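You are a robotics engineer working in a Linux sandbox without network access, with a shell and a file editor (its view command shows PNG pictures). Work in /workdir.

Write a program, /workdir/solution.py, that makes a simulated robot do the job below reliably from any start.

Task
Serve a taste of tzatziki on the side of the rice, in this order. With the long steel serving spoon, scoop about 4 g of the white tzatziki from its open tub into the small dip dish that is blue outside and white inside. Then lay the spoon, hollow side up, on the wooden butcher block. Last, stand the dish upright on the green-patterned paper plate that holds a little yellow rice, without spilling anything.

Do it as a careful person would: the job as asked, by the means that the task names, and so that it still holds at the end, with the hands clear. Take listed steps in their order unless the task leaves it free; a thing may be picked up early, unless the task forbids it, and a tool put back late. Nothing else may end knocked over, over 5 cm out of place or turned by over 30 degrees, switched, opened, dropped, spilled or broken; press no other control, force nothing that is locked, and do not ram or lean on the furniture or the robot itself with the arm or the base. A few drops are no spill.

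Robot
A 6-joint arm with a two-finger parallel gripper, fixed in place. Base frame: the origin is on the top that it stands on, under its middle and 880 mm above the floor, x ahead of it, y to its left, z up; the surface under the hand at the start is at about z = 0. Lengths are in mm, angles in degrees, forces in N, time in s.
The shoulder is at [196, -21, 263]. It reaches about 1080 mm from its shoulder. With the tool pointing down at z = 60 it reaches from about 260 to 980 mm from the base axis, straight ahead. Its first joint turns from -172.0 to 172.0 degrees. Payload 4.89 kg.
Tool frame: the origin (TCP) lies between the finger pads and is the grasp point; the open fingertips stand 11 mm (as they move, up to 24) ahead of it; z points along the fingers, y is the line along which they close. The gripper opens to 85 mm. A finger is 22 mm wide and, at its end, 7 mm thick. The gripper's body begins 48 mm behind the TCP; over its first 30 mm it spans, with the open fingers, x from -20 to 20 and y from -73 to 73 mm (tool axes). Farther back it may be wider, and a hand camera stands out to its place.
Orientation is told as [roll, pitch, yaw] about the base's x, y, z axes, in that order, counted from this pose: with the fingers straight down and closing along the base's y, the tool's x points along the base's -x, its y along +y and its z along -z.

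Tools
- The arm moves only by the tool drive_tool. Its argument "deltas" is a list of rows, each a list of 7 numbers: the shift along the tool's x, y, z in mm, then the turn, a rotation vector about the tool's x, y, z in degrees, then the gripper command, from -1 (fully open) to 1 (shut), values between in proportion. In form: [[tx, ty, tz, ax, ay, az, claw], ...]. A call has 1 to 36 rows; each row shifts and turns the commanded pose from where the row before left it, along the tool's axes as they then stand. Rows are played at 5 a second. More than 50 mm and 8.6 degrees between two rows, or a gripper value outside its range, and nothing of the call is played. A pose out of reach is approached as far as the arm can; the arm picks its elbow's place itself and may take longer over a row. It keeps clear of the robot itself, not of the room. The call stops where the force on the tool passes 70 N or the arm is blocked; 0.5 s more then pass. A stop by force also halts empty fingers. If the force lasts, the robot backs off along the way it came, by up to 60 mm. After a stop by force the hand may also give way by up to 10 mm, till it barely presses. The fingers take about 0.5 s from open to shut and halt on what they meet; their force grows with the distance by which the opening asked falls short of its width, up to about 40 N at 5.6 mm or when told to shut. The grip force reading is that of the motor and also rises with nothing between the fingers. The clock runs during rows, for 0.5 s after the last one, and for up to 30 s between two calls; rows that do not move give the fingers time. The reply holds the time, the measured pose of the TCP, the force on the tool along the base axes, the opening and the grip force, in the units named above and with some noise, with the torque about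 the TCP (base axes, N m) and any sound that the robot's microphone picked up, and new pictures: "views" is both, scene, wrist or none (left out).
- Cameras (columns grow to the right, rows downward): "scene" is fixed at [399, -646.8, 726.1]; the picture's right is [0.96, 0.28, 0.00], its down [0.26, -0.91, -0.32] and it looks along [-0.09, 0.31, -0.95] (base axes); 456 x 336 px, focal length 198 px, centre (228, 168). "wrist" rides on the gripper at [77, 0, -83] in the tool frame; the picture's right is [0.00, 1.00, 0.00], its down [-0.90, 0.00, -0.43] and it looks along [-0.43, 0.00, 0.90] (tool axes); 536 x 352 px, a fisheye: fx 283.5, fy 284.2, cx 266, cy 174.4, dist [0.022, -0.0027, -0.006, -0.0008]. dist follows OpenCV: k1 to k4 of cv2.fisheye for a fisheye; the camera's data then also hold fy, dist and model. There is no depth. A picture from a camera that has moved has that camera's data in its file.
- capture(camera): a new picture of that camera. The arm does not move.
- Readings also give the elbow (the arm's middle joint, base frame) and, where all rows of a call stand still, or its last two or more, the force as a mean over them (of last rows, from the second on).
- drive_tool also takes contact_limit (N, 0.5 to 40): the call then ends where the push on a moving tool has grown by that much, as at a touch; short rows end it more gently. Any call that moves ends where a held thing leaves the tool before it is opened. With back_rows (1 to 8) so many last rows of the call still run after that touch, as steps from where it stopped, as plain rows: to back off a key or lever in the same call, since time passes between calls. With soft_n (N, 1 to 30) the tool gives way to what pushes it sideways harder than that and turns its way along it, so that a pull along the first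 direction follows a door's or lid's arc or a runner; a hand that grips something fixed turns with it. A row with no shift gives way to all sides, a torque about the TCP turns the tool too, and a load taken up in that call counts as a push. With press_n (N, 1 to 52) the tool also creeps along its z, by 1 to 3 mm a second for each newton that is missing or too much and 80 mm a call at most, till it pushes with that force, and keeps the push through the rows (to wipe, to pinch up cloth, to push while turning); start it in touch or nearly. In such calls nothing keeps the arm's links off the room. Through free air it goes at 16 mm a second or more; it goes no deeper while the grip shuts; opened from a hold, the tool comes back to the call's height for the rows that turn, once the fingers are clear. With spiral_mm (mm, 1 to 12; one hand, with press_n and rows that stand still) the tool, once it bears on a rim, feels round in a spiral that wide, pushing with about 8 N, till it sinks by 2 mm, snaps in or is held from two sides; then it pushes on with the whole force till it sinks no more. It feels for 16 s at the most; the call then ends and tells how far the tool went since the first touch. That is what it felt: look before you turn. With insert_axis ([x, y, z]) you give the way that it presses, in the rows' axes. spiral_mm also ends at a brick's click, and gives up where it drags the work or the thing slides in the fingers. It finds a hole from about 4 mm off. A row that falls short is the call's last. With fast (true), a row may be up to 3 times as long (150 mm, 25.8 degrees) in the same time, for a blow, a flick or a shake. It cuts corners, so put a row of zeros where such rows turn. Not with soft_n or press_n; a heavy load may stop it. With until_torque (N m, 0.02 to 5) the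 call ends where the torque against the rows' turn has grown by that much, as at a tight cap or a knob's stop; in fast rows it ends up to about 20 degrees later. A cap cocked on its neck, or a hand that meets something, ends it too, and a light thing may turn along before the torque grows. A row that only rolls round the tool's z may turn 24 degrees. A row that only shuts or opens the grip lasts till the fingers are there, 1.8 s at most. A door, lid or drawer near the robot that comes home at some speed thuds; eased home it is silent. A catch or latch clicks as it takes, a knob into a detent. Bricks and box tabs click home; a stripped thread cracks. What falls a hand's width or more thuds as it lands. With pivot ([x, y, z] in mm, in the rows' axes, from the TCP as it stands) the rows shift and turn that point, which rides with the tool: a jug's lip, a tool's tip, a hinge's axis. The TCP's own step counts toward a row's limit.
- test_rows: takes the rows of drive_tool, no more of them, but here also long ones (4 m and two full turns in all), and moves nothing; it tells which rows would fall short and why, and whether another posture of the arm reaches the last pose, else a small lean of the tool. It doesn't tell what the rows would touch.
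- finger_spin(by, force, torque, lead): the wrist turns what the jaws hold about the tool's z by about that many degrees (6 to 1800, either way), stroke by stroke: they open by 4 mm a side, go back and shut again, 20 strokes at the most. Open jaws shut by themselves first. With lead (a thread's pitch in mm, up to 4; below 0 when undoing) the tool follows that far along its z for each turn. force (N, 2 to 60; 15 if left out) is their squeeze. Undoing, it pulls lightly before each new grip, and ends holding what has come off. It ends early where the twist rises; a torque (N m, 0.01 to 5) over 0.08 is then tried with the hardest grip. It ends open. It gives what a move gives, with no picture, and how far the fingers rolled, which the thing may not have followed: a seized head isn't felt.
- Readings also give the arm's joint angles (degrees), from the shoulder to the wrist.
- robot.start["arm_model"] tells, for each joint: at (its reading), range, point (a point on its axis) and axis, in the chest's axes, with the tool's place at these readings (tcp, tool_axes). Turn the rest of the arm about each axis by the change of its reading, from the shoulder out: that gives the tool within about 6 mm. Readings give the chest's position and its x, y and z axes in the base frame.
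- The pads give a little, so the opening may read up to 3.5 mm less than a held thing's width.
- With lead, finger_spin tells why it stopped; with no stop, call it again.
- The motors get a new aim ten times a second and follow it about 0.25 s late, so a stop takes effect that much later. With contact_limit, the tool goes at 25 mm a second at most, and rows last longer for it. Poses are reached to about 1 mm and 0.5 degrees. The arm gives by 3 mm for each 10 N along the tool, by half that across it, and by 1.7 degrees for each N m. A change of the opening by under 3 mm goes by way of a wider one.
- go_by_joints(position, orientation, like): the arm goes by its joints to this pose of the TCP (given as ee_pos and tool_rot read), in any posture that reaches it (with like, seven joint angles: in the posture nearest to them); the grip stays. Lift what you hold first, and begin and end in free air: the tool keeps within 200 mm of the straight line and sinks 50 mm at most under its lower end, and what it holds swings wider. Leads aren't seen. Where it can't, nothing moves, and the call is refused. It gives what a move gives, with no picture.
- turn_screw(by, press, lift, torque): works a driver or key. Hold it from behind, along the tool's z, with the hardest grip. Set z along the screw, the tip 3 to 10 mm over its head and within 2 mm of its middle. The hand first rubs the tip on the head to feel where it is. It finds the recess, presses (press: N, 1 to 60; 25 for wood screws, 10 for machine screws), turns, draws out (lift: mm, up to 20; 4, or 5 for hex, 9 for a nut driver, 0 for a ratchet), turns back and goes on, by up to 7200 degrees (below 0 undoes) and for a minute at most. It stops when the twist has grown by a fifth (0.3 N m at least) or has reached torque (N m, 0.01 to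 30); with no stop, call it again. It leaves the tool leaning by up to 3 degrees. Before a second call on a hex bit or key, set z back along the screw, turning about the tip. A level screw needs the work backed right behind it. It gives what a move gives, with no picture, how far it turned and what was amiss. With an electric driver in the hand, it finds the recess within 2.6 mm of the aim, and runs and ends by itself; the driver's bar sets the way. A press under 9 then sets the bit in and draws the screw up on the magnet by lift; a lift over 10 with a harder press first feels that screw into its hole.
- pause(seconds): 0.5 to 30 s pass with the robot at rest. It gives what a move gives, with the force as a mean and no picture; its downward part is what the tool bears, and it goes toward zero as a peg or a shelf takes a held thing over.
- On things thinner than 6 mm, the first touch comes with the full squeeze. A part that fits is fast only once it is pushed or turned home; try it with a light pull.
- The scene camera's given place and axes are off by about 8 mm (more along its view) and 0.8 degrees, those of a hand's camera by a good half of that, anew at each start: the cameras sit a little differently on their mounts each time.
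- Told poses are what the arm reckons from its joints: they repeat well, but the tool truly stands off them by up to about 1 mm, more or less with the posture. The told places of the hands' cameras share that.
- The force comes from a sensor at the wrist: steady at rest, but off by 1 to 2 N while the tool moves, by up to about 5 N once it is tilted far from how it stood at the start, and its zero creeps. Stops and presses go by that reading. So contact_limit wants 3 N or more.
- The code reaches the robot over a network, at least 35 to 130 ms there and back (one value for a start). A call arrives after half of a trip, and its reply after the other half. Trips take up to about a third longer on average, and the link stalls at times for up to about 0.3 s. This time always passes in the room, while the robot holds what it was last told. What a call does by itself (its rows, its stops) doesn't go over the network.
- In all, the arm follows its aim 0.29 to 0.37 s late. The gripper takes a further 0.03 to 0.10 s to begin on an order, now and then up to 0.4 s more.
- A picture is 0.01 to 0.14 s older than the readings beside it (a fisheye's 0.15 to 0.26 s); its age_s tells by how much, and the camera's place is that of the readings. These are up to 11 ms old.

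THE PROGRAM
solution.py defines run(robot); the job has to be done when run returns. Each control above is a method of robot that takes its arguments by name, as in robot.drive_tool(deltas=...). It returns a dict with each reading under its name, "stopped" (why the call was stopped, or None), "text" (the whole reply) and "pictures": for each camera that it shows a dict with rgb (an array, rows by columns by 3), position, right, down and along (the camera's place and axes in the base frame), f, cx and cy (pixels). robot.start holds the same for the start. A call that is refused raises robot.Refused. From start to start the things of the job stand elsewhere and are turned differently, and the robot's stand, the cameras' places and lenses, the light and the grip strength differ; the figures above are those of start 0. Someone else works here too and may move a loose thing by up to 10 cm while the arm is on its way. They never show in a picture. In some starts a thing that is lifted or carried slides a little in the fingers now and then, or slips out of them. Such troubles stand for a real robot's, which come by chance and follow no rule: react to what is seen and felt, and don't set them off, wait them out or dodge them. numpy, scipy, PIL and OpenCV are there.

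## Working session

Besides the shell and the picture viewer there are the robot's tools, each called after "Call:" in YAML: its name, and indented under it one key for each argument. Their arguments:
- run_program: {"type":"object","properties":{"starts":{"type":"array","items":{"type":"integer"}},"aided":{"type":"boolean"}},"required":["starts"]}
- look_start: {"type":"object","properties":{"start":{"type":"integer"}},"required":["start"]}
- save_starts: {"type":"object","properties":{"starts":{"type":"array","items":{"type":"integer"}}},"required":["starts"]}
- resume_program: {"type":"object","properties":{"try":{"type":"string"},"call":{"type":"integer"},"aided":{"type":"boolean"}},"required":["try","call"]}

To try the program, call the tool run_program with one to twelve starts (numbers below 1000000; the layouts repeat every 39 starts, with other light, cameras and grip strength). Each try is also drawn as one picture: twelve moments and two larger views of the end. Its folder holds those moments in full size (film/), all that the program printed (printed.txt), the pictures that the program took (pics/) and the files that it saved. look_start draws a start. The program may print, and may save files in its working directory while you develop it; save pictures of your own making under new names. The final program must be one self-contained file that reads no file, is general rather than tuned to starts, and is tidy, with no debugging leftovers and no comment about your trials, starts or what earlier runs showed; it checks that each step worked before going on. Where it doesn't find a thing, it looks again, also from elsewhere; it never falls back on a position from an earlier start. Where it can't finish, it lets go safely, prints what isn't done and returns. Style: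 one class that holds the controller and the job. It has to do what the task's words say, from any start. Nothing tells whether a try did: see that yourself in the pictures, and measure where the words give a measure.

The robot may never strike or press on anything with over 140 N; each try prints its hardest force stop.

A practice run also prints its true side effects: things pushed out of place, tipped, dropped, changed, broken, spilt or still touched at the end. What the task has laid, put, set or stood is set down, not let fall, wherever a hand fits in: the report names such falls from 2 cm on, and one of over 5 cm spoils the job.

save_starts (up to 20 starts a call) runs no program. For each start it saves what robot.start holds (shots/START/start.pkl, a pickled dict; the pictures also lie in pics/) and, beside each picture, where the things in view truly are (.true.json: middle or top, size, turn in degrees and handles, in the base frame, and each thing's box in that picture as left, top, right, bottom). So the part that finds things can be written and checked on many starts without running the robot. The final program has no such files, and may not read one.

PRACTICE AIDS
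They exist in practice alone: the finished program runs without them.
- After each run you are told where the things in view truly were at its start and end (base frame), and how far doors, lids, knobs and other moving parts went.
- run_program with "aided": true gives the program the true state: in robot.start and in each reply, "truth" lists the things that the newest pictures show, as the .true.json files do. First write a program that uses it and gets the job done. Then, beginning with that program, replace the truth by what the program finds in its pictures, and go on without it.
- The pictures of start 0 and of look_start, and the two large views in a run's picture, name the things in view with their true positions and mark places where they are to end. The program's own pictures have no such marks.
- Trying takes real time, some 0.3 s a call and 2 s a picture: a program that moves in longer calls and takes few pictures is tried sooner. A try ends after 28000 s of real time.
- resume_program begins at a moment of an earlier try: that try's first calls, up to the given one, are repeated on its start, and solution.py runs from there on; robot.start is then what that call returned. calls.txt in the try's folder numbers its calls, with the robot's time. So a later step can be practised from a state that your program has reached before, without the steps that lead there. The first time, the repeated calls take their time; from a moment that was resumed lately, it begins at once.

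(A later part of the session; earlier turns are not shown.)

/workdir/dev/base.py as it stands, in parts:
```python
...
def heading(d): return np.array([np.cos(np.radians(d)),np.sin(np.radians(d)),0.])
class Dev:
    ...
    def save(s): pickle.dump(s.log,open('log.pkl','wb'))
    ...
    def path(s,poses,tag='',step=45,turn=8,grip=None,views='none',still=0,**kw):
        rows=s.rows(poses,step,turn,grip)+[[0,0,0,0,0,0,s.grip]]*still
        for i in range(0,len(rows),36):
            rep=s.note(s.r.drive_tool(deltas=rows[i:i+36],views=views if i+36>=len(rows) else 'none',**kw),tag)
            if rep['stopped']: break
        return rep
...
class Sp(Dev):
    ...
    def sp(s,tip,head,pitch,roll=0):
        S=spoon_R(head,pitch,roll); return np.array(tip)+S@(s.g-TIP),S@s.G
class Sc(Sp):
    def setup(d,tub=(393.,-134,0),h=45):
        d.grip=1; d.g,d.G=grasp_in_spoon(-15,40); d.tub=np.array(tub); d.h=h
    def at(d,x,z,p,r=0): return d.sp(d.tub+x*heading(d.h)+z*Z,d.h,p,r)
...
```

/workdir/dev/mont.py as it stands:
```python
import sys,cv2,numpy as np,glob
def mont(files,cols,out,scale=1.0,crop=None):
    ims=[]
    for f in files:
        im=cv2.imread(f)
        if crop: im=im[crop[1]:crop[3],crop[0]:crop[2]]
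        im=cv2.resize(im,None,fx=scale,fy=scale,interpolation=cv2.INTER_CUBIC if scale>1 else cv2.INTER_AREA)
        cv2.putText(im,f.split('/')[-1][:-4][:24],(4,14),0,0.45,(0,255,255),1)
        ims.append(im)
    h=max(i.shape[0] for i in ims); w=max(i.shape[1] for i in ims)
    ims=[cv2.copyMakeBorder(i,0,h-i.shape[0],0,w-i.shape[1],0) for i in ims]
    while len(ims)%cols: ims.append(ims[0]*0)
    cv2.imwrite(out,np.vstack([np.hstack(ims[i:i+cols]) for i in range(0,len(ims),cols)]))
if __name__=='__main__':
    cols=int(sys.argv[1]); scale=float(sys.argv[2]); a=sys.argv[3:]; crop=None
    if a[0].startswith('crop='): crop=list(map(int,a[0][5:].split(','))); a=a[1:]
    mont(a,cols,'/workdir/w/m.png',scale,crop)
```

View /workdir/w/m.png

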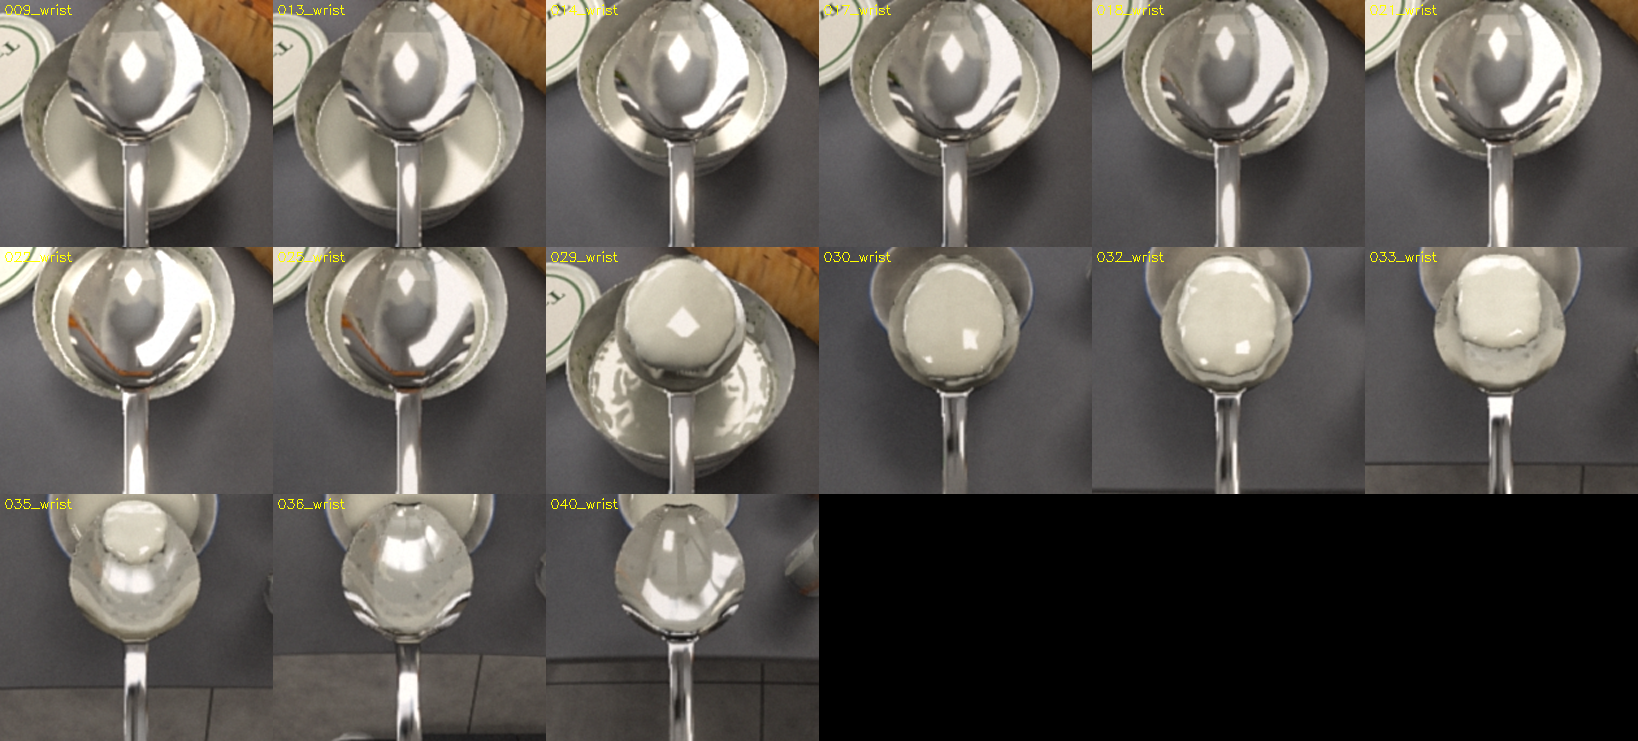

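```bash
cd /workdir; cat > dev/e3.py <<'E'
def run(robot):
    d=Sc(robot); d.setup(); at,lo=d.at,d.lo
    for z in (30,24,19,15,11,7):
        d.path([at(35,70,37),at(35,z,37)],'#in%d'%z,step=8,turn=5,still=1,views='wrist')
        d.path([at(35,55,37),at(42,80,0)],'#out',step=10,turn=8,still=2,views='wrist')
    d.save()
E
cat dev/base.py dev/e3.py > solution.py
```

```text
(no output)
```

Call:
resume_program:
  try: "004_start2"
  call: 5

```text
start 2: the program ran to its end; ended at 62 s after 12 calls; force stops 0; side effects: spilled 9 ml or g; serving spoon is still touched; something was spilt; picture: runs/018_start2/film.png
truly, at the start (base frame, mm): serving spoon middle [582.0, 220.0, 11.0], turned 82.0 degrees; tzatziki tub middle [393.0, -134.0, 34.0], turned 83.0 degrees; dip dish middle [224.0, -381.0, 15.0], turned 30.0 degrees; butcher block middle [801.0, -222.0, 30.0], turned 180.0 degrees; paper plate middle [770.0, -345.0, 73.0], turned 180.0 degrees; pepper shaker middle [335.0, -340.0, 44.0], turned -150.0 degrees; paper bowl middle [564.0, -429.0, 81.0], turned -180.0 degrees; salt shaker middle [325.0, -425.0, 44.0], turned 180.0 degrees; tzatziki tub lid middle [365.0, 0.0, 5.0], turned 180.0 degrees
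truly, at the end (base frame, mm): serving spoon middle [328.0, -199.0, 73.0], turned 45.0 degrees; tzatziki tub middle [393.0, -134.0, 34.0], turned 83.0 degrees; butcher block middle [801.0, -222.0, 30.0], turned 180.0 degrees; paper plate middle [770.0, -345.0, 73.0], turned 180.0 degrees; pepper shaker middle [335.0, -340.0, 44.0], turned -150.0 degrees; salt shaker middle [325.0, -425.0, 44.0], turned 180.0 degrees; plastic fork middle [190.0, -60.0, 6.0], turned -96.0 degrees; tzatziki tub lid middle [365.0, 0.0, 5.0], turned 180.0 degrees; paper bowl middle [564.0, -429.0, 81.0], turned -180.0 degrees
#in30 17.7 [0.0, 0.3, -0.2] 11.7 
#out 21.0 [0.2, 2.8, 1.1] 11.7 
#in24 25.3 [0.0, 0.1, -0.4] 11.7 
#out 28.8 [0.5, 3.1, 0.7] 11.7 
#in19 33.3 [0.1, -0.2, -0.4] 11.7 
#out 36.9 [0.5, 2.7, 0.6] 11.7 
#in15 41.6 [0.0, 0.2, -0.4] 11.7 
#out 45.1 [0.2, 3.1, 1.1] 11.7 
#in11 49.8 [0.3, 0.3, -0.4] 11.7 
#out 53.5 [0.6, 3.3, 0.7] 11.7 
#in7 58.2 [-0.6, 0.5, 0.8] 11.7 
#out 62.0 [0.5, 2.9, 0.8] 11.7
```

```bash
cd /workdir; python dev/mont.py 6 1.3 crop=165,0,375,190 $(ls runs/018_start2/pics/*wrist.png | tail -n +2)
```

```text
(no output)
```

View /workdir/w/m.png

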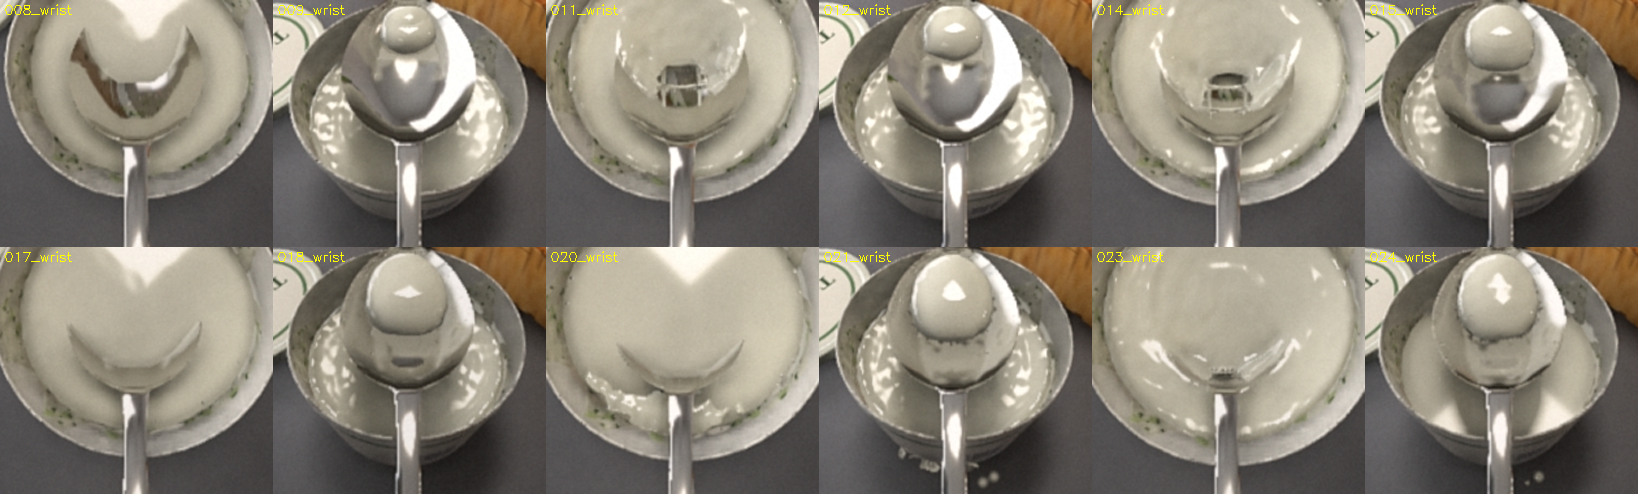

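```bash
cd /workdir
cat > dev/e3.py <<'E'
def run(robot):
    d=Sc(robot); d.setup(); at,lo=d.at,d.lo
    dish=np.array([224.,-381,0])
    def ad(x,z,p,y=0): return d.sp(dish+x*heading(90)+y*heading(0)+z*Z,90,p)
    for z in (22,22,22):
        d.path([at(30,110,20),at(35,70,37)],step=30,turn=8)
        d.path([at(35,z,37)],'#in%d'%z,step=8,turn=5,still=1)
        d.path([at(35,55,37),at(42,80,0)],'#out',step=10,turn=8,still=2,views='wrist')
        d.path([at(46,150,0),ad(5,150,0),ad(5,50,0)],'#over',step=25,turn=5,still=2,views='wrist')
        d.path([ad(3,20,65)],'#pour',step=10,turn=6,still=15,views='wrist')
        d.path([ad(5,60,45),ad(10,70,0),ad(40,70,10,65)],'#up',step=25,still=2,views='wrist')
        robot.pause(seconds=10); robot.capture(camera='wrist')
        d.path([ad(10,150,0)],step=30)
    d.save()
E
cat dev/base.py dev/e3.py > solution.py
```

```text
(no output)
```

Call:
resume_program:
  try: "004_start2"
  call: 5

```text
start 2: the program ran to its end; ended at 125 s after 27 calls; force stops 0; side effects: serving spoon is still touched; picture: runs/019_start2/film.png
truly, at the start (base frame, mm): serving spoon middle [582.0, 220.0, 11.0], turned 82.0 degrees; tzatziki tub middle [393.0, -134.0, 34.0], turned 83.0 degrees; dip dish middle [224.0, -381.0, 15.0], turned 30.0 degrees; butcher block middle [801.0, -222.0, 30.0], turned 180.0 degrees; paper plate middle [770.0, -345.0, 73.0], turned 180.0 degrees; pepper shaker middle [335.0, -340.0, 44.0], turned -150.0 degrees; paper bowl middle [564.0, -429.0, 81.0], turned -180.0 degrees; salt shaker middle [325.0, -425.0, 44.0], turned 180.0 degrees; tzatziki tub lid middle [365.0, 0.0, 5.0], turned 180.0 degrees
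truly, at the end (base frame, mm): serving spoon middle [224.0, -505.0, 142.0], turned 90.0 degrees; tzatziki tub middle [393.0, -134.0, 34.0], turned 83.0 degrees; dip dish middle [224.0, -381.0, 15.0], turned 30.0 degrees; butcher block middle [801.0, -222.0, 30.0], turned 180.0 degrees; paper plate middle [770.0, -345.0, 73.0], turned 180.0 degrees; salt shaker middle [325.0, -425.0, 44.0], turned 180.0 degrees; pepper shaker middle [335.0, -340.0, 44.0], turned -150.0 degrees; olive oil bottle middle [-100.0, -430.0, 144.0], turned -170.0 degrees; lid middle [-100.0, -430.0, 282.0], turned -170.0 degrees; paper bowl middle [564.0, -429.0, 81.0], turned -180.0 degrees
#in22 19.4 [-0.1, 0.3, -0.6] 11.7 
#out 22.9 [0.2, 2.9, 0.8] 11.7 
#over 28.2 [1.9, 3.7, -0.6] 11.7 
#pour 34.9 [-0.9, -1.9, 0.5] 11.7 
#up 38.6 [1.2, 2.6, -0.3] 11.7 
#in22 56.5 [-0.2, 0.5, -0.3] 11.7 
#out 60.0 [0.4, 2.9, 0.5] 11.7 
#over 65.3 [1.3, 3.5, -0.3] 11.7 
#pour 72.0 [-0.8, -1.8, -0.8] 11.7 
#up 75.8 [0.8, 2.5, -0.5] 11.7 
#in22 93.3 [0.2, 0.2, -0.9] 11.7 
#out 96.8 [0.4, 2.9, 0.9] 11.7 
#over 102.1 [1.5, 3.6, 1.0] 11.7 
#pour 108.8 [-0.6, -1.9, -0.4] 11.7 
#up 112.5 [1.1, 2.5, -0.6] 11.7
```

```bash
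cd /workdir; python dev/mont.py 5 1.2 crop=100,0,375,190 $(ls runs/019_start2/pics/*wrist.png | tail -n +2)
```

```text
(no output)
```

View /workdir/w/m.png

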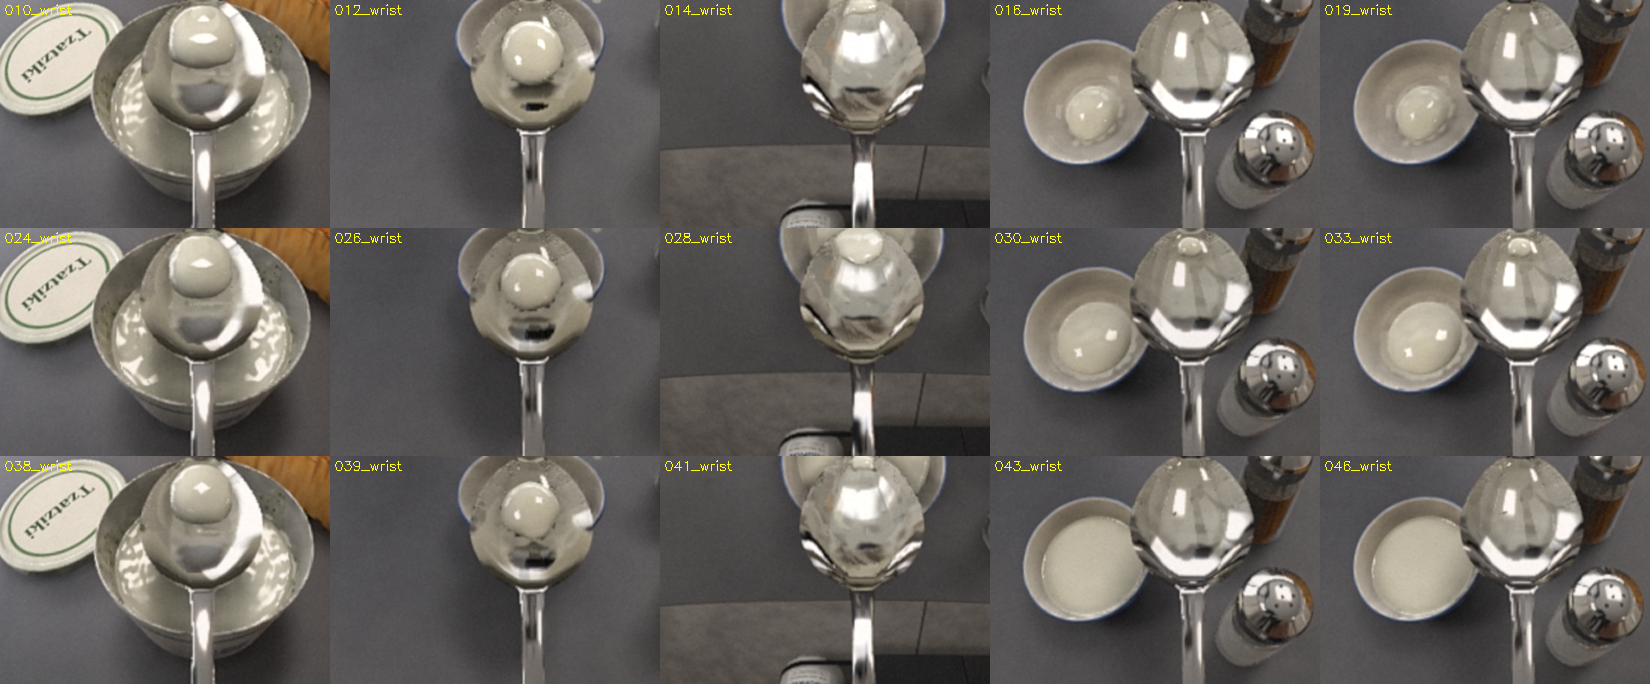

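```bash
cd /workdir; cat > dev/e3.py <<'E'
def run(robot):
    d=Sc(robot); d.setup(); at,lo=d.at,d.lo
    for i,z in enumerate((22,22,22,22)):
        spot=np.array([520.+70*(i%2),60+70*(i//2),0])
        def ad(x,z,p,y=0): return d.sp(spot+x*heading(45)+y*heading(-45)+z*Z,45,p)
        d.path([at(30,110,20),at(35,70,37)],step=30,turn=8)
        d.path([at(35,z,37)],'#in%d'%z,step=8,turn=5,still=1)
        d.path([at(35,55,37),at(42,80,0)],'#out',step=10,turn=8,still=2,views='wrist')
        d.path([at(46,150,0),ad(5,150,0),ad(5,50,0)],'#over',step=25,turn=5,still=2,views='wrist')
        d.path([ad(3,20,65)],'#pour',step=10,turn=6,still=15)
        d.path([ad(5,60,45),ad(10,70,0),ad(40,70,10,65)],'#up',step=25,still=2,views='wrist')
        d.path([ad(10,150,0)],step=30)
    d.save()
E
cat dev/base.py dev/e3.py > solution.py
```

```text
(no output)
```

Call:
resume_program:
  try: "004_start2"
  call: 5

```text
start 2: the program ran to its end; ended at 111 s after 28 calls; force stops 0; side effects: serving spoon tipped; spilled 9 ml or g; serving spoon is still touched; something was spilt; picture: runs/020_start2/film.png
truly, at the start (base frame, mm): serving spoon middle [582.0, 220.0, 11.0], turned 82.0 degrees; tzatziki tub middle [393.0, -134.0, 34.0], turned 83.0 degrees; dip dish middle [224.0, -381.0, 15.0], turned 30.0 degrees; butcher block middle [801.0, -222.0, 30.0], turned 180.0 degrees; paper plate middle [770.0, -345.0, 73.0], turned 180.0 degrees; pepper shaker middle [335.0, -340.0, 44.0], turned -150.0 degrees; paper bowl middle [564.0, -429.0, 81.0], turned -180.0 degrees; salt shaker middle [325.0, -425.0, 44.0], turned 180.0 degrees; tzatziki tub lid middle [365.0, 0.0, 5.0], turned 180.0 degrees
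truly, at the end (base frame, mm): serving spoon middle [496.0, 44.0, 170.0], turned 54.0 degrees; tzatziki tub middle [395.0, -128.0, 34.0], turned 82.0 degrees; dip dish middle [224.0, -381.0, 15.0], turned 30.0 degrees; butcher block middle [804.0, -220.0, 30.0], turned 179.0 degrees; paper plate middle [770.0, -343.0, 72.0], turned 179.0 degrees; tzatziki tub lid middle [365.0, 0.0, 5.0], turned 180.0 degrees; plastic fork middle [190.0, -60.0, 6.0], turned -96.0 degrees; pepper shaker middle [335.0, -340.0, 44.0], turned -150.0 degrees; pita wedge middle [853.0, -208.0, 91.0]
#in22 19.2 [0.1, 0.1, -0.1] 11.7 
#out 22.7 [0.3, 2.9, 0.8] 11.7 
#over 26.8 [2.0, 4.1, 22.3] 12.9 
#pour 33.3 [0.1, -1.5, -1.1] 2.1 
#up 37.0 [-0.3, 2.0, -0.1] 2.1 
#in22 43.5 [-0.2, -1.0, 2.2] 2.1 
#out 47.0 [0.2, 2.4, 1.1] 2.1 
#over 51.5 [-7.7, -0.4, 20.7] 3.6 
#pour 58.2 [0.0, -1.4, -0.9] 2.1 
#up 61.9 [0.3, 1.6, 0.0] 2.4 
#in22 68.7 [-0.6, -1.5, 0.4] 2.1 
#out 72.2 [0.1, 3.1, 1.2] 2.1 
#over 75.7 [0.0, 2.8, 0.5] 2.1 
#pour 81.6 [0.0, -1.2, -0.7] 2.1 
#up 84.1 [0.2, 2.0, 1.0] 2.1 
#in22 90.6 [-0.2, 0.1, 0.2] 2.1 
#out 94.1 [0.7, 2.8, 1.1] 2.1 
#over 99.0 [-2.7, 2.4, 2.0] 2.4 
#pour 105.7 [0.0, -1.3, -1.1] 2.1 
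#up 109.5 [0.2, 1.8, 0.1] 2.4
```

```bash
cd /workdir; python dev/mont.py 6 1.0 crop=100,0,375,190 $(ls runs/020_start2/pics/*wrist.png | tail -n +2)
```

```text
(no output)
```

View /workdir/w/m.png

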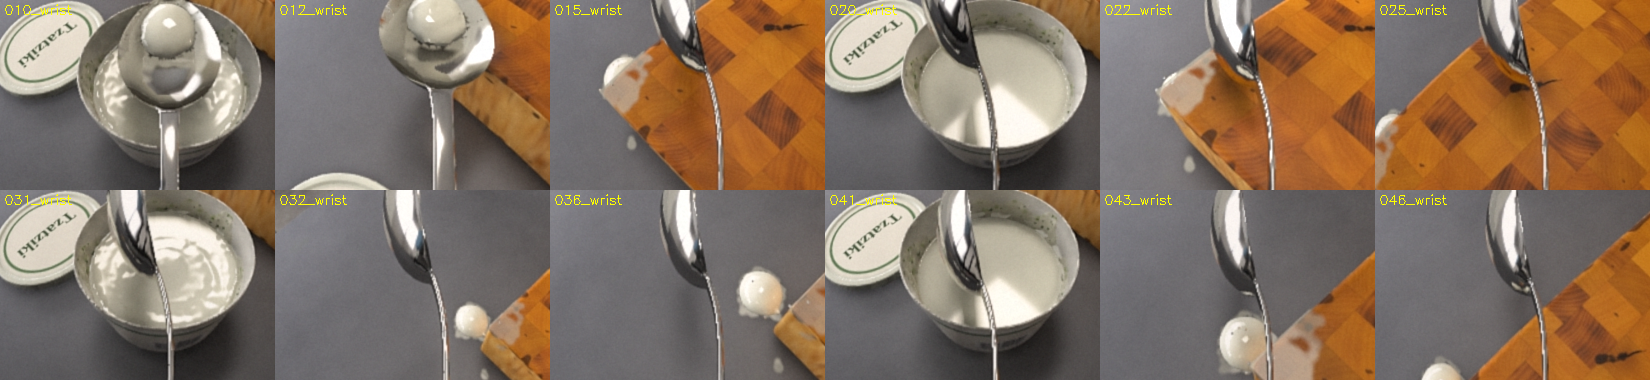

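```bash
cd /workdir; cat > dev/e3.py <<'E'
def run(robot):
    d=Sc(robot); d.setup(); at,lo=d.at,d.lo
    for i,z in enumerate(ZS):
        spot=np.array([480.+80*(i%2),200+80*(i//2),0])
        def ad(x,z,p,y=0): return d.sp(spot+x*heading(45)+y*heading(-45)+z*Z,45,p)
        d.path([at(30,110,20),at(35,70,37)],step=30,turn=8)
        d.path([at(35,z,37)],'#in%d'%z,step=8,turn=5,still=1)
        d.path([at(35,55,37),at(42,80,0)],'#out',step=10,turn=8,still=2,views='wrist')
        d.path([at(46,150,0),ad(5,150,0),ad(5,50,0)],'#over',step=25,turn=5,still=2,views='wrist')
        d.path([ad(3,20,65)],'#pour',step=10,turn=6,still=15)
        d.path([ad(5,60,45),ad(10,70,0),ad(40,70,10,65)],'#up',step=25,still=2,views='wrist')
        d.path([ad(10,150,0)],step=30)
    d.save()
E
(cat dev/base.py; echo "ZS=(22,22,22,22)"; cat dev/e3.py) > solution.py
```

```text
(no output)
```

Call:
resume_program:
  try: "004_start2"
  call: 5

```text
start 2: the program ran to its end; ended at 98 s after 31 calls; force stops 0; side effects: spilled 16 ml or g; serving spoon is still touched; something was spilt; picture: runs/021_start2/film.png
truly, at the start (base frame, mm): serving spoon middle [582.0, 220.0, 11.0], turned 82.0 degrees; tzatziki tub middle [393.0, -134.0, 34.0], turned 83.0 degrees; dip dish middle [224.0, -381.0, 15.0], turned 30.0 degrees; butcher block middle [801.0, -222.0, 30.0], turned 180.0 degrees; paper plate middle [770.0, -345.0, 73.0], turned 180.0 degrees; pepper shaker middle [335.0, -340.0, 44.0], turned -150.0 degrees; paper bowl middle [564.0, -429.0, 81.0], turned -180.0 degrees; salt shaker middle [325.0, -425.0, 44.0], turned 180.0 degrees; tzatziki tub lid middle [365.0, 0.0, 5.0], turned 180.0 degrees
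truly, at the end (base frame, mm): serving spoon middle [472.0, 193.0, 141.0], turned 45.0 degrees; tzatziki tub middle [393.0, -134.0, 34.0], turned 83.0 degrees; butcher block middle [801.0, -222.0, 30.0], turned 180.0 degrees; paper plate middle [770.0, -345.0, 73.0], turned 180.0 degrees; tzatziki tub lid middle [365.0, 0.0, 5.0], turned 180.0 degrees; plastic fork middle [190.0, -60.0, 6.0], turned -96.0 degrees
#in22 19.2 [0.1, 0.1, -0.1] 11.7 
#out 22.7 [0.3, 2.9, 0.8] 11.7 
#over 25.6 [0.2, 2.3, 0.9] 11.7 
#pour 26.5 [0.4, 2.4, 1.0] 11.7 
#pour 27.4 [0.1, 2.6, 1.0] 11.7 
#up 28.3 [0.2, 2.8, 0.8] 11.7 
#in22 34.2 [-0.3, -0.2, 0.0] 11.7 
#out 37.7 [0.4, 2.9, 0.8] 11.7 
#over 42.4 [0.4, 2.9, 0.6] 11.7 
#pour 48.5 [0.1, -0.9, -1.6] 11.7 
#up 52.2 [-0.1, 1.5, 0.3] 11.7 
#in22 59.6 [0.0, 0.5, -0.7] 11.7 
#out 63.1 [0.8, 2.9, 1.0] 11.7 
#over 66.0 [0.5, 2.3, 0.1] 11.7 
#pour 66.9 [0.4, 2.4, 0.8] 11.7 
#pour 69.4 [0.2, 2.4, 0.7] 11.7 
#up 70.3 [0.3, 2.2, 0.5] 11.7 
#in22 76.0 [0.3, 0.3, -0.3] 11.7 
#out 79.5 [0.1, 3.1, 1.2] 11.7 
#over 82.8 [0.2, 2.9, 0.8] 11.7 
#pour 90.7 [-0.2, -1.3, -0.8] 11.7 
#pour 92.8 [0.3, -1.5, -0.7] 11.7 
#up 96.5 [0.1, 1.9, 0.4] 11.7
```

```bash
cd /workdir; (cat dev/base.py; echo "ZS=(31,31,31,31)"; cat dev/e3.py) > solution.py
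```

```text
(no output)
```

Call:
resume_program:
  try: "004_start2"
  call: 5

```text
start 2: the program ran to its end; ended at 97 s after 31 calls; force stops 0; side effects: spilled 9 ml or g; serving spoon is still touched; something was spilt; picture: runs/022_start2/film.png
truly, at the start (base frame, mm): serving spoon middle [582.0, 220.0, 11.0], turned 82.0 degrees; tzatziki tub middle [393.0, -134.0, 34.0], turned 83.0 degrees; dip dish middle [224.0, -381.0, 15.0], turned 30.0 degrees; butcher block middle [801.0, -222.0, 30.0], turned 180.0 degrees; paper plate middle [770.0, -345.0, 73.0], turned 180.0 degrees; pepper shaker middle [335.0, -340.0, 44.0], turned -150.0 degrees; paper bowl middle [564.0, -429.0, 81.0], turned -180.0 degrees; salt shaker middle [325.0, -425.0, 44.0], turned 180.0 degrees; tzatziki tub lid middle [365.0, 0.0, 5.0], turned 180.0 degrees
truly, at the end (base frame, mm): serving spoon middle [471.0, 193.0, 141.0], turned 45.0 degrees; tzatziki tub middle [393.0, -134.0, 34.0], turned 83.0 degrees; butcher block middle [801.0, -222.0, 30.0], turned 180.0 degrees; paper plate middle [770.0, -345.0, 73.0], turned 180.0 degrees; tzatziki tub lid middle [365.0, 0.0, 5.0], turned 180.0 degrees; plastic fork middle [190.0, -60.0, 6.0], turned -96.0 degrees
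#in31 19.0 [-0.1, 0.2, 0.5] 11.7 
#out 22.3 [0.5, 2.9, 0.7] 11.7 
#over 25.4 [0.1, 2.9, 0.8] 11.7 
#pour 26.3 [0.0, 2.6, 0.9] 11.7 
#pour 27.2 [-0.2, 2.5, 0.8] 11.7 
#up 28.1 [-0.1, 2.5, 0.7] 11.7 
#in31 33.6 [0.2, 0.1, -0.1] 11.7 
#out 36.9 [0.4, 2.9, 0.8] 11.7 
#over 41.6 [0.0, 3.1, 0.9] 11.7 
#pour 47.7 [0.2, -0.9, -1.1] 11.7 
#up 51.4 [0.3, 1.6, 0.6] 11.7 
#in31 58.8 [0.2, 0.3, -0.3] 11.7 
#out 62.1 [0.6, 3.1, 1.1] 11.7 
#over 65.0 [0.1, 2.4, 0.8] 11.7 
#pour 65.9 [0.5, 3.0, 0.9] 11.7 
#pour 68.4 [0.3, 2.7, 0.8] 11.7 
#up 69.3 [0.2, 2.5, 0.3] 11.7 
#in31 74.6 [0.2, 0.3, -0.4] 11.7 
#out 77.9 [0.1, 2.9, 1.2] 11.7 
#over 81.2 [0.3, 2.4, 0.6] 11.7 
#pour 89.1 [0.4, -1.1, -0.9] 11.7 
#pour 91.4 [0.2, -1.5, -0.9] 11.7 
#up 95.1 [0.2, 2.0, 0.0] 11.7
```

```bash
cd /workdir; python dev/mont.py 6 1.0 crop=100,0,375,190 $(ls runs/021_start2/pics/*wrist.png | tail -n +2) $(ls runs/022_start2/pics/*wrist.png | tail -n +2)
```

```text
(no output)
```

View /workdir/w/m.png

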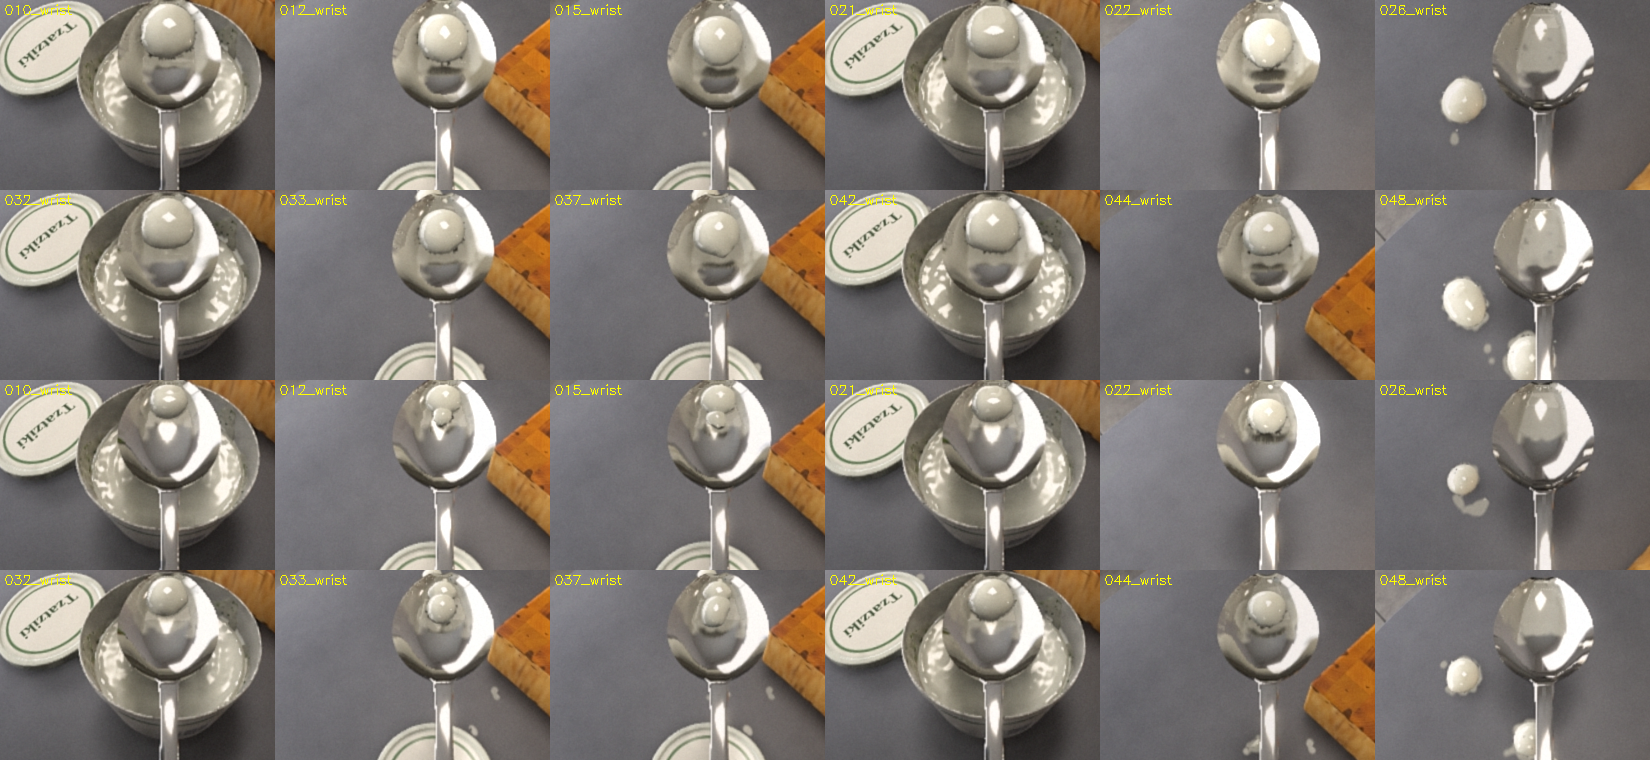

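```bash
cd /workdir
python - <<'E'
import pickle,json,numpy as np
s=pickle.load(open('shots/0/start.pkl','rb'))
print(s.keys()); print(json.dumps(s['arm_model'])[:2500])
import glob
for i in range(39):
    T={}
    for c in('scene','wrist'):
        for t in json.load(open(f'shots/{i}/pics/000_{c}.true.json'))['things']: T[t['name']]=t
    s=pickle.load(open(f'shots/{i}/start.pkl','rb'))
    def f(n):
        if n not in T: return '   ?   '
        c=np.array(T[n].get('centre',T[n].get('top'))); return '(%4d,%4d r%4d)'%(c[0],c[1],np.hypot(c[0]-60,c[1]))
    sp=T.get('serving spoon'); rel=''
    if sp: c=sp['centre']; rel='%5.0f rel%5.0f'%(sp['yaw'],(sp['yaw']-np.degrees(np.arctan2(c[1],c[0]-60))+180)%360-180)
    print('%2d'%i,'sp',f('serving spoon'),rel,'tub',f('tzatziki tub'),'dish',f('dip dish'),'pl',f('paper plate'),'blk',f('butcher block'),T.get('butcher block',{}).get('yaw'),np.round(s['ee_pos']))
E
```

```text
dict_keys(['stopped', 'text', 't', 'ee_pos', 'tool_rot', 'contact_force', 'wrist_torque', 'width', 'grip_force', 'joint angles', 'elbow', 'chest position', 'chest axes', 'pictures', 'arm_model'])
{"at": [-98.84, 19.68, 0.0, 90.31, 110.05, 89.99, -98.9], "range": [[-170.0, 170.0], [-95.0, 112.0], [0.0, 0.0], [2.0, 164.0], [-66.0, 273.0], [-170.0, 170.0], [-175.0, 175.0]], "point": [[60.0, 0.0, 0.0], [196.4, -21.2, 0.0], [196.4, -21.2, 0.0], [44.9, -142.5, 400.2], [-11.7, -506.5, 266.3], [113.8, -526.0, 266.3], [98.4, -625.0, 166.4]], "axis": [[0.0, 0.0, 1.0], [0.9881, -0.1537, 0.0], [0.0, 0.0, 0.0], [0.9881, -0.1537, 0.0], [-0.9881, 0.1537, 0.0], [0.1537, 0.9881, -0.0013], [0.0001, -0.0013, -1.0]], "slides": [false, false, false, false, false, false, false], "tcp": [98.4, -625.1, 24.4], "tool_axes": [[-1.0, -0.001, -0.0001], [-0.001, 1.0, -0.0013], [0.0001,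 -0.0013, -1.0]]}
 0 sp ( 447,-831 r 916)   167 rel -128 tub ( 750,-580 r 901) dish ( 842,-657 r1021) pl ( 619,-201 r 594) blk ( 510,-266 r 522) -45.0 [  99. -625.  287.]
 1 sp ( 345, 277 r 397)   120 rel   76 tub ( 157,-259 r 276) dish ( 311,-236 r 344) pl ( 720,-345 r 744) blk ( 751,-222 r 725) 180.0 [127.  56. 353.]
 2 sp ( 582, 220 r 566)    82 rel   59 tub ( 393,-134 r 358) dish ( 224,-381 r 414) pl ( 770,-345 r 789) blk ( 801,-222 r 773) 180.0 [ 406. -326.  308.]
 3 sp (1013,-268 r 989)   -13 rel    3 tub (1081, 174 r1035) dish ( 908, 321 r 906) pl ( 580, 295 r 597) blk ( 549, 172 r 518) 0.0 [314. 301. 360.]
 4 sp    ?     tub ( 606, 749 r 926) dish ( 481, 834 r 934) pl ( 202, 619 r 635) blk ( 266, 510 r 550) 45.0 [-32. 612. 338.]
 5 sp ( 456,-867 r 953)  -172 rel -107 tub ( 793,-637 r 971) dish ( 835,-481 r 912) pl ( 619,-201 r 594) blk ( 510,-266 r 522) -45.0 [431.  59. 265.]
 6 sp (1041,-244 r1010)   -41 rel  -27 tub ( 968, 102 r 913) dish ( 920, 282 r 905) pl ( 580, 295 r 597) blk ( 549, 172 r 518) 0.0 [473. 355. 326.]
 7 sp ( 979, 450 r1023)    62 rel   36 tub ( 605, 767 r 940) dish ( 436, 852 r 931) pl ( 201, 619 r 634) blk ( 266, 510 r 550) 45.0 [451. 282. 277.]
 8 sp ( 897,-474 r 961)   -73 rel  -43 tub (1095, -23 r1035) dish ( 918, -19 r 858) pl ( 580,  95 r 528) blk ( 549, -28 r 489) 0.0 [538.   4. 353.]
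 9 sp ( 585, 153 r 546)   -24 rel  -40 tub ( 311,-171 r 303) dish ( 170,-336 r 353) pl ( 720,-345 r 744) blk ( 751,-222 r 725) 180.0 [594. -90. 292.]
10 sp ( 192, 554 r 569)    93 rel   16 tub ( 343, 118 r 306) dish ( 408,-110 r 364) pl ( 789, 301 r 788) blk ( 724, 409 r 779) -135.0 [434.  35. 308.]
11 sp ( 466, 219 r 461)  -130 rel -158 tub ( 401,-182 r 386) dish ( 220,-379 r 411) pl ( 770,-345 r 789) blk ( 801,-222 r 773) 180.0 [ 388. -381.  329.]
12 sp ( 298, 235 r 334)   -18 rel  -63 tub ( 396,-150 r 367) dish ( 186,-284 r 310) pl ( 770,-345 r 789) blk ( 801,-222 r 773) 180.0 [480. -12. 332.]
13 sp ( 403, 283 r 444)   131 rel   91 tub ( 216,-247 r 292) dish ( 420,-300 r 468) pl ( 770,-345 r 789) blk ( 801,-222 r 773) 180.0 [546. -17. 344.]
14 sp ( 269, 620 r 654)   -68 rel -139 tub ( 337, 113 r 299) dish ( 434,-115 r 391) pl ( 789, 300 r 788) blk ( 724, 409 r 779) -135.0 [547. 296. 302.]
15 sp ( 329,-795 r 839)   118 rel -171 tub ( 727,-592 r 891) dish ( 828,-679 r1025) pl ( 619,-201 r 594) blk ( 510,-266 r 522) -45.0 [ 503. -162.  315.]
16 sp ( 403, 262 r 431)   112 rel   75 tub ( 376,-168 r 357) dish ( 245,-317 r 367) pl ( 770,-345 r 789) blk ( 801,-222 r 773) 180.0 [ 271. -378.  275.]
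17 sp ( 259, 618 r 649)  -153 rel  135 tub ( 354, 143 r 326) dish ( 426, -95 r 378) pl ( 789, 300 r 788) blk ( 724, 409 r 779) -135.0 [173. 411. 346.]
18 sp ( 390,-853 r 914)   128 rel -163 tub ( 750,-598 r 913) dish ( 834,-481 r 911) pl ( 619,-201 r 594) blk ( 510,-266 r 522) -45.0 [ 224. -490.  280.]
19 sp ( 493,-954 r1047)  -170 rel -104 tub ( 750,-580 r 901) dish ( 858,-440 r 911) pl ( 619,-201 r 594) blk ( 510,-266 r 522) -45.0 [ 550. -287.  289.]
20 sp ( 293, 299 r 379)   158 rel  106 tub ( 321,-136 r 294) dish ( 191,-263 r 293) pl ( 770,-295 r 768) blk ( 801,-172 r 760) 180.0 [596.  46. 332.]
21 sp ( 436,-853 r 932)    76 rel  142 tub ( 800,-597 r 950) dish ( 856,-443 r 910) pl ( 619,-201 r 594) blk ( 510,-266 r 522) -45.0 [ 249. -361.  300.]
22 sp ( 614, 161 r 576)   172 rel  156 tub ( 391,-186 r 379) dish ( 228,-423 r 455) pl ( 770,-345 r 789) blk ( 801,-222 r 773) 180.0 [ 438. -113.  272.]
23 sp ( 372,-730 r 793)   176 rel -117 tub ( 821,-654 r1003) dish ( 929,-371 r 944) pl ( 619,-201 r 594) blk ( 510,-266 r 522) -45.0 [ 320. -293.  355.]
24 sp ( 272,-766 r 794)   -63 rel   12 tub ( 726,-597 r 894) dish ( 835,-481 r 912) pl ( 619,-201 r 594) blk ( 510,-266 r 522) -45.0 [459. -28. 319.]
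25 sp ( 639, 304 r 653)    44 rel   16 tub ( 357, -94 r 311) dish ( 227,-291 r 335) pl ( 770,-295 r 768) blk ( 801,-172 r 760) 180.0 [537. 267. 349.]
26 sp ( 271, 247 r 324)  -161 rel  150 tub ( 328,-167 r 315) dish ( 185,-306 r 330) pl ( 770,-295 r 768) blk ( 801,-172 r 760) 180.0 [ 467. -351.  299.]
27 sp ( 571, 337 r 612)  -157 rel  170 tub ( 362,-114 r 322) dish ( 216,-280 r 320) pl ( 770,-295 r 768) blk ( 801,-172 r 760) 180.0 [ 537. -121.  337.]
28 sp ( 153, 530 r 538)    34 rel  -46 tub ( 363, 143 r 335) dish ( 415,-108 r 371) pl ( 789, 300 r 788) blk ( 724, 409 r 779) -135.0 [400. 370. 289.]
29 sp ( 668,-526 r 803)   -11 rel   30 tub ( 940, -80 r 883) dish (1077, -37 r1017) pl ( 580,  95 r 528) blk ( 549, -28 r 489) 0.0 [ 357. -430.  304.]
30 sp ( 289,-735 r 769)   158 rel -129 tub ( 808,-645 r 987) dish ( 863,-434 r 912) pl ( 619,-201 r 594) blk ( 510,-266 r 522) -45.0 [ 474. -194.  293.]
31 sp ( 377, 311 r 444)  -171 rel  145 tub ( 201,-264 r 299) dish ( 206,-417 r 441) pl ( 770,-345 r 789) blk ( 801,-222 r 773) 180.0 [ 252. -491.  263.]
32 sp ( 393, 218 r 398)   147 rel  114 tub ( 419,-231 r 426) dish ( 221,-404 r 434) pl ( 770,-345 r 789) blk ( 801,-222 r 773) 180.0 [ 524. -110.  332.]
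33 sp ( 345,-686 r 742)   170 rel -123 tub ( 750,-636 r 938) dish ( 835,-481 r 912) pl ( 619,-201 r 594) blk ( 510,-266 r 522) -45.0 [ 389. -397.  313.]
34 sp ( 977, 532 r1060)  -179 rel  151 tub ( 611, 775 r 950) dish ( 481, 834 r 934) pl ( 201, 619 r 634) blk ( 266, 510 r 550) 45.0 [514. 297. 265.]
35 sp ( 467, 258 r 481)     5 rel  -27 tub ( 321,-154 r 303) dish ( 176,-310 r 330) pl ( 720,-295 r 722) blk ( 751,-172 r 712) 180.0 [467. -64. 332.]
36 sp ( 298, 285 r 371)    44 rel   -6 tub ( 368,-175 r 354) dish ( 197,-320 r 348) pl ( 770,-345 r 789) blk ( 801,-222 r 773) 180.0 [ 406. -239.  359.]
37 sp ( 913,-656 r1076)  -155 rel -117 tub (1088,-110 r1033) dish (1105,  47 r1046) pl ( 580,  -5 r 520) blk ( 549,-128 r 505) 0.0 [550. 210. 263.]
38 sp ( 794,-507 r 892)  -176 rel -141 tub (1064, -51 r1005) dish ( 944, -31 r 884) pl ( 580,  95 r 528) blk ( 549, -28 r 489) 0.0 [510. -26. 350.]
```

```bash
cd /workdir; python dev/mont.py 3 1.2 shots/{19,34,37,1,10,3}/pics/000_scene.png
```

```text
(no output)
```

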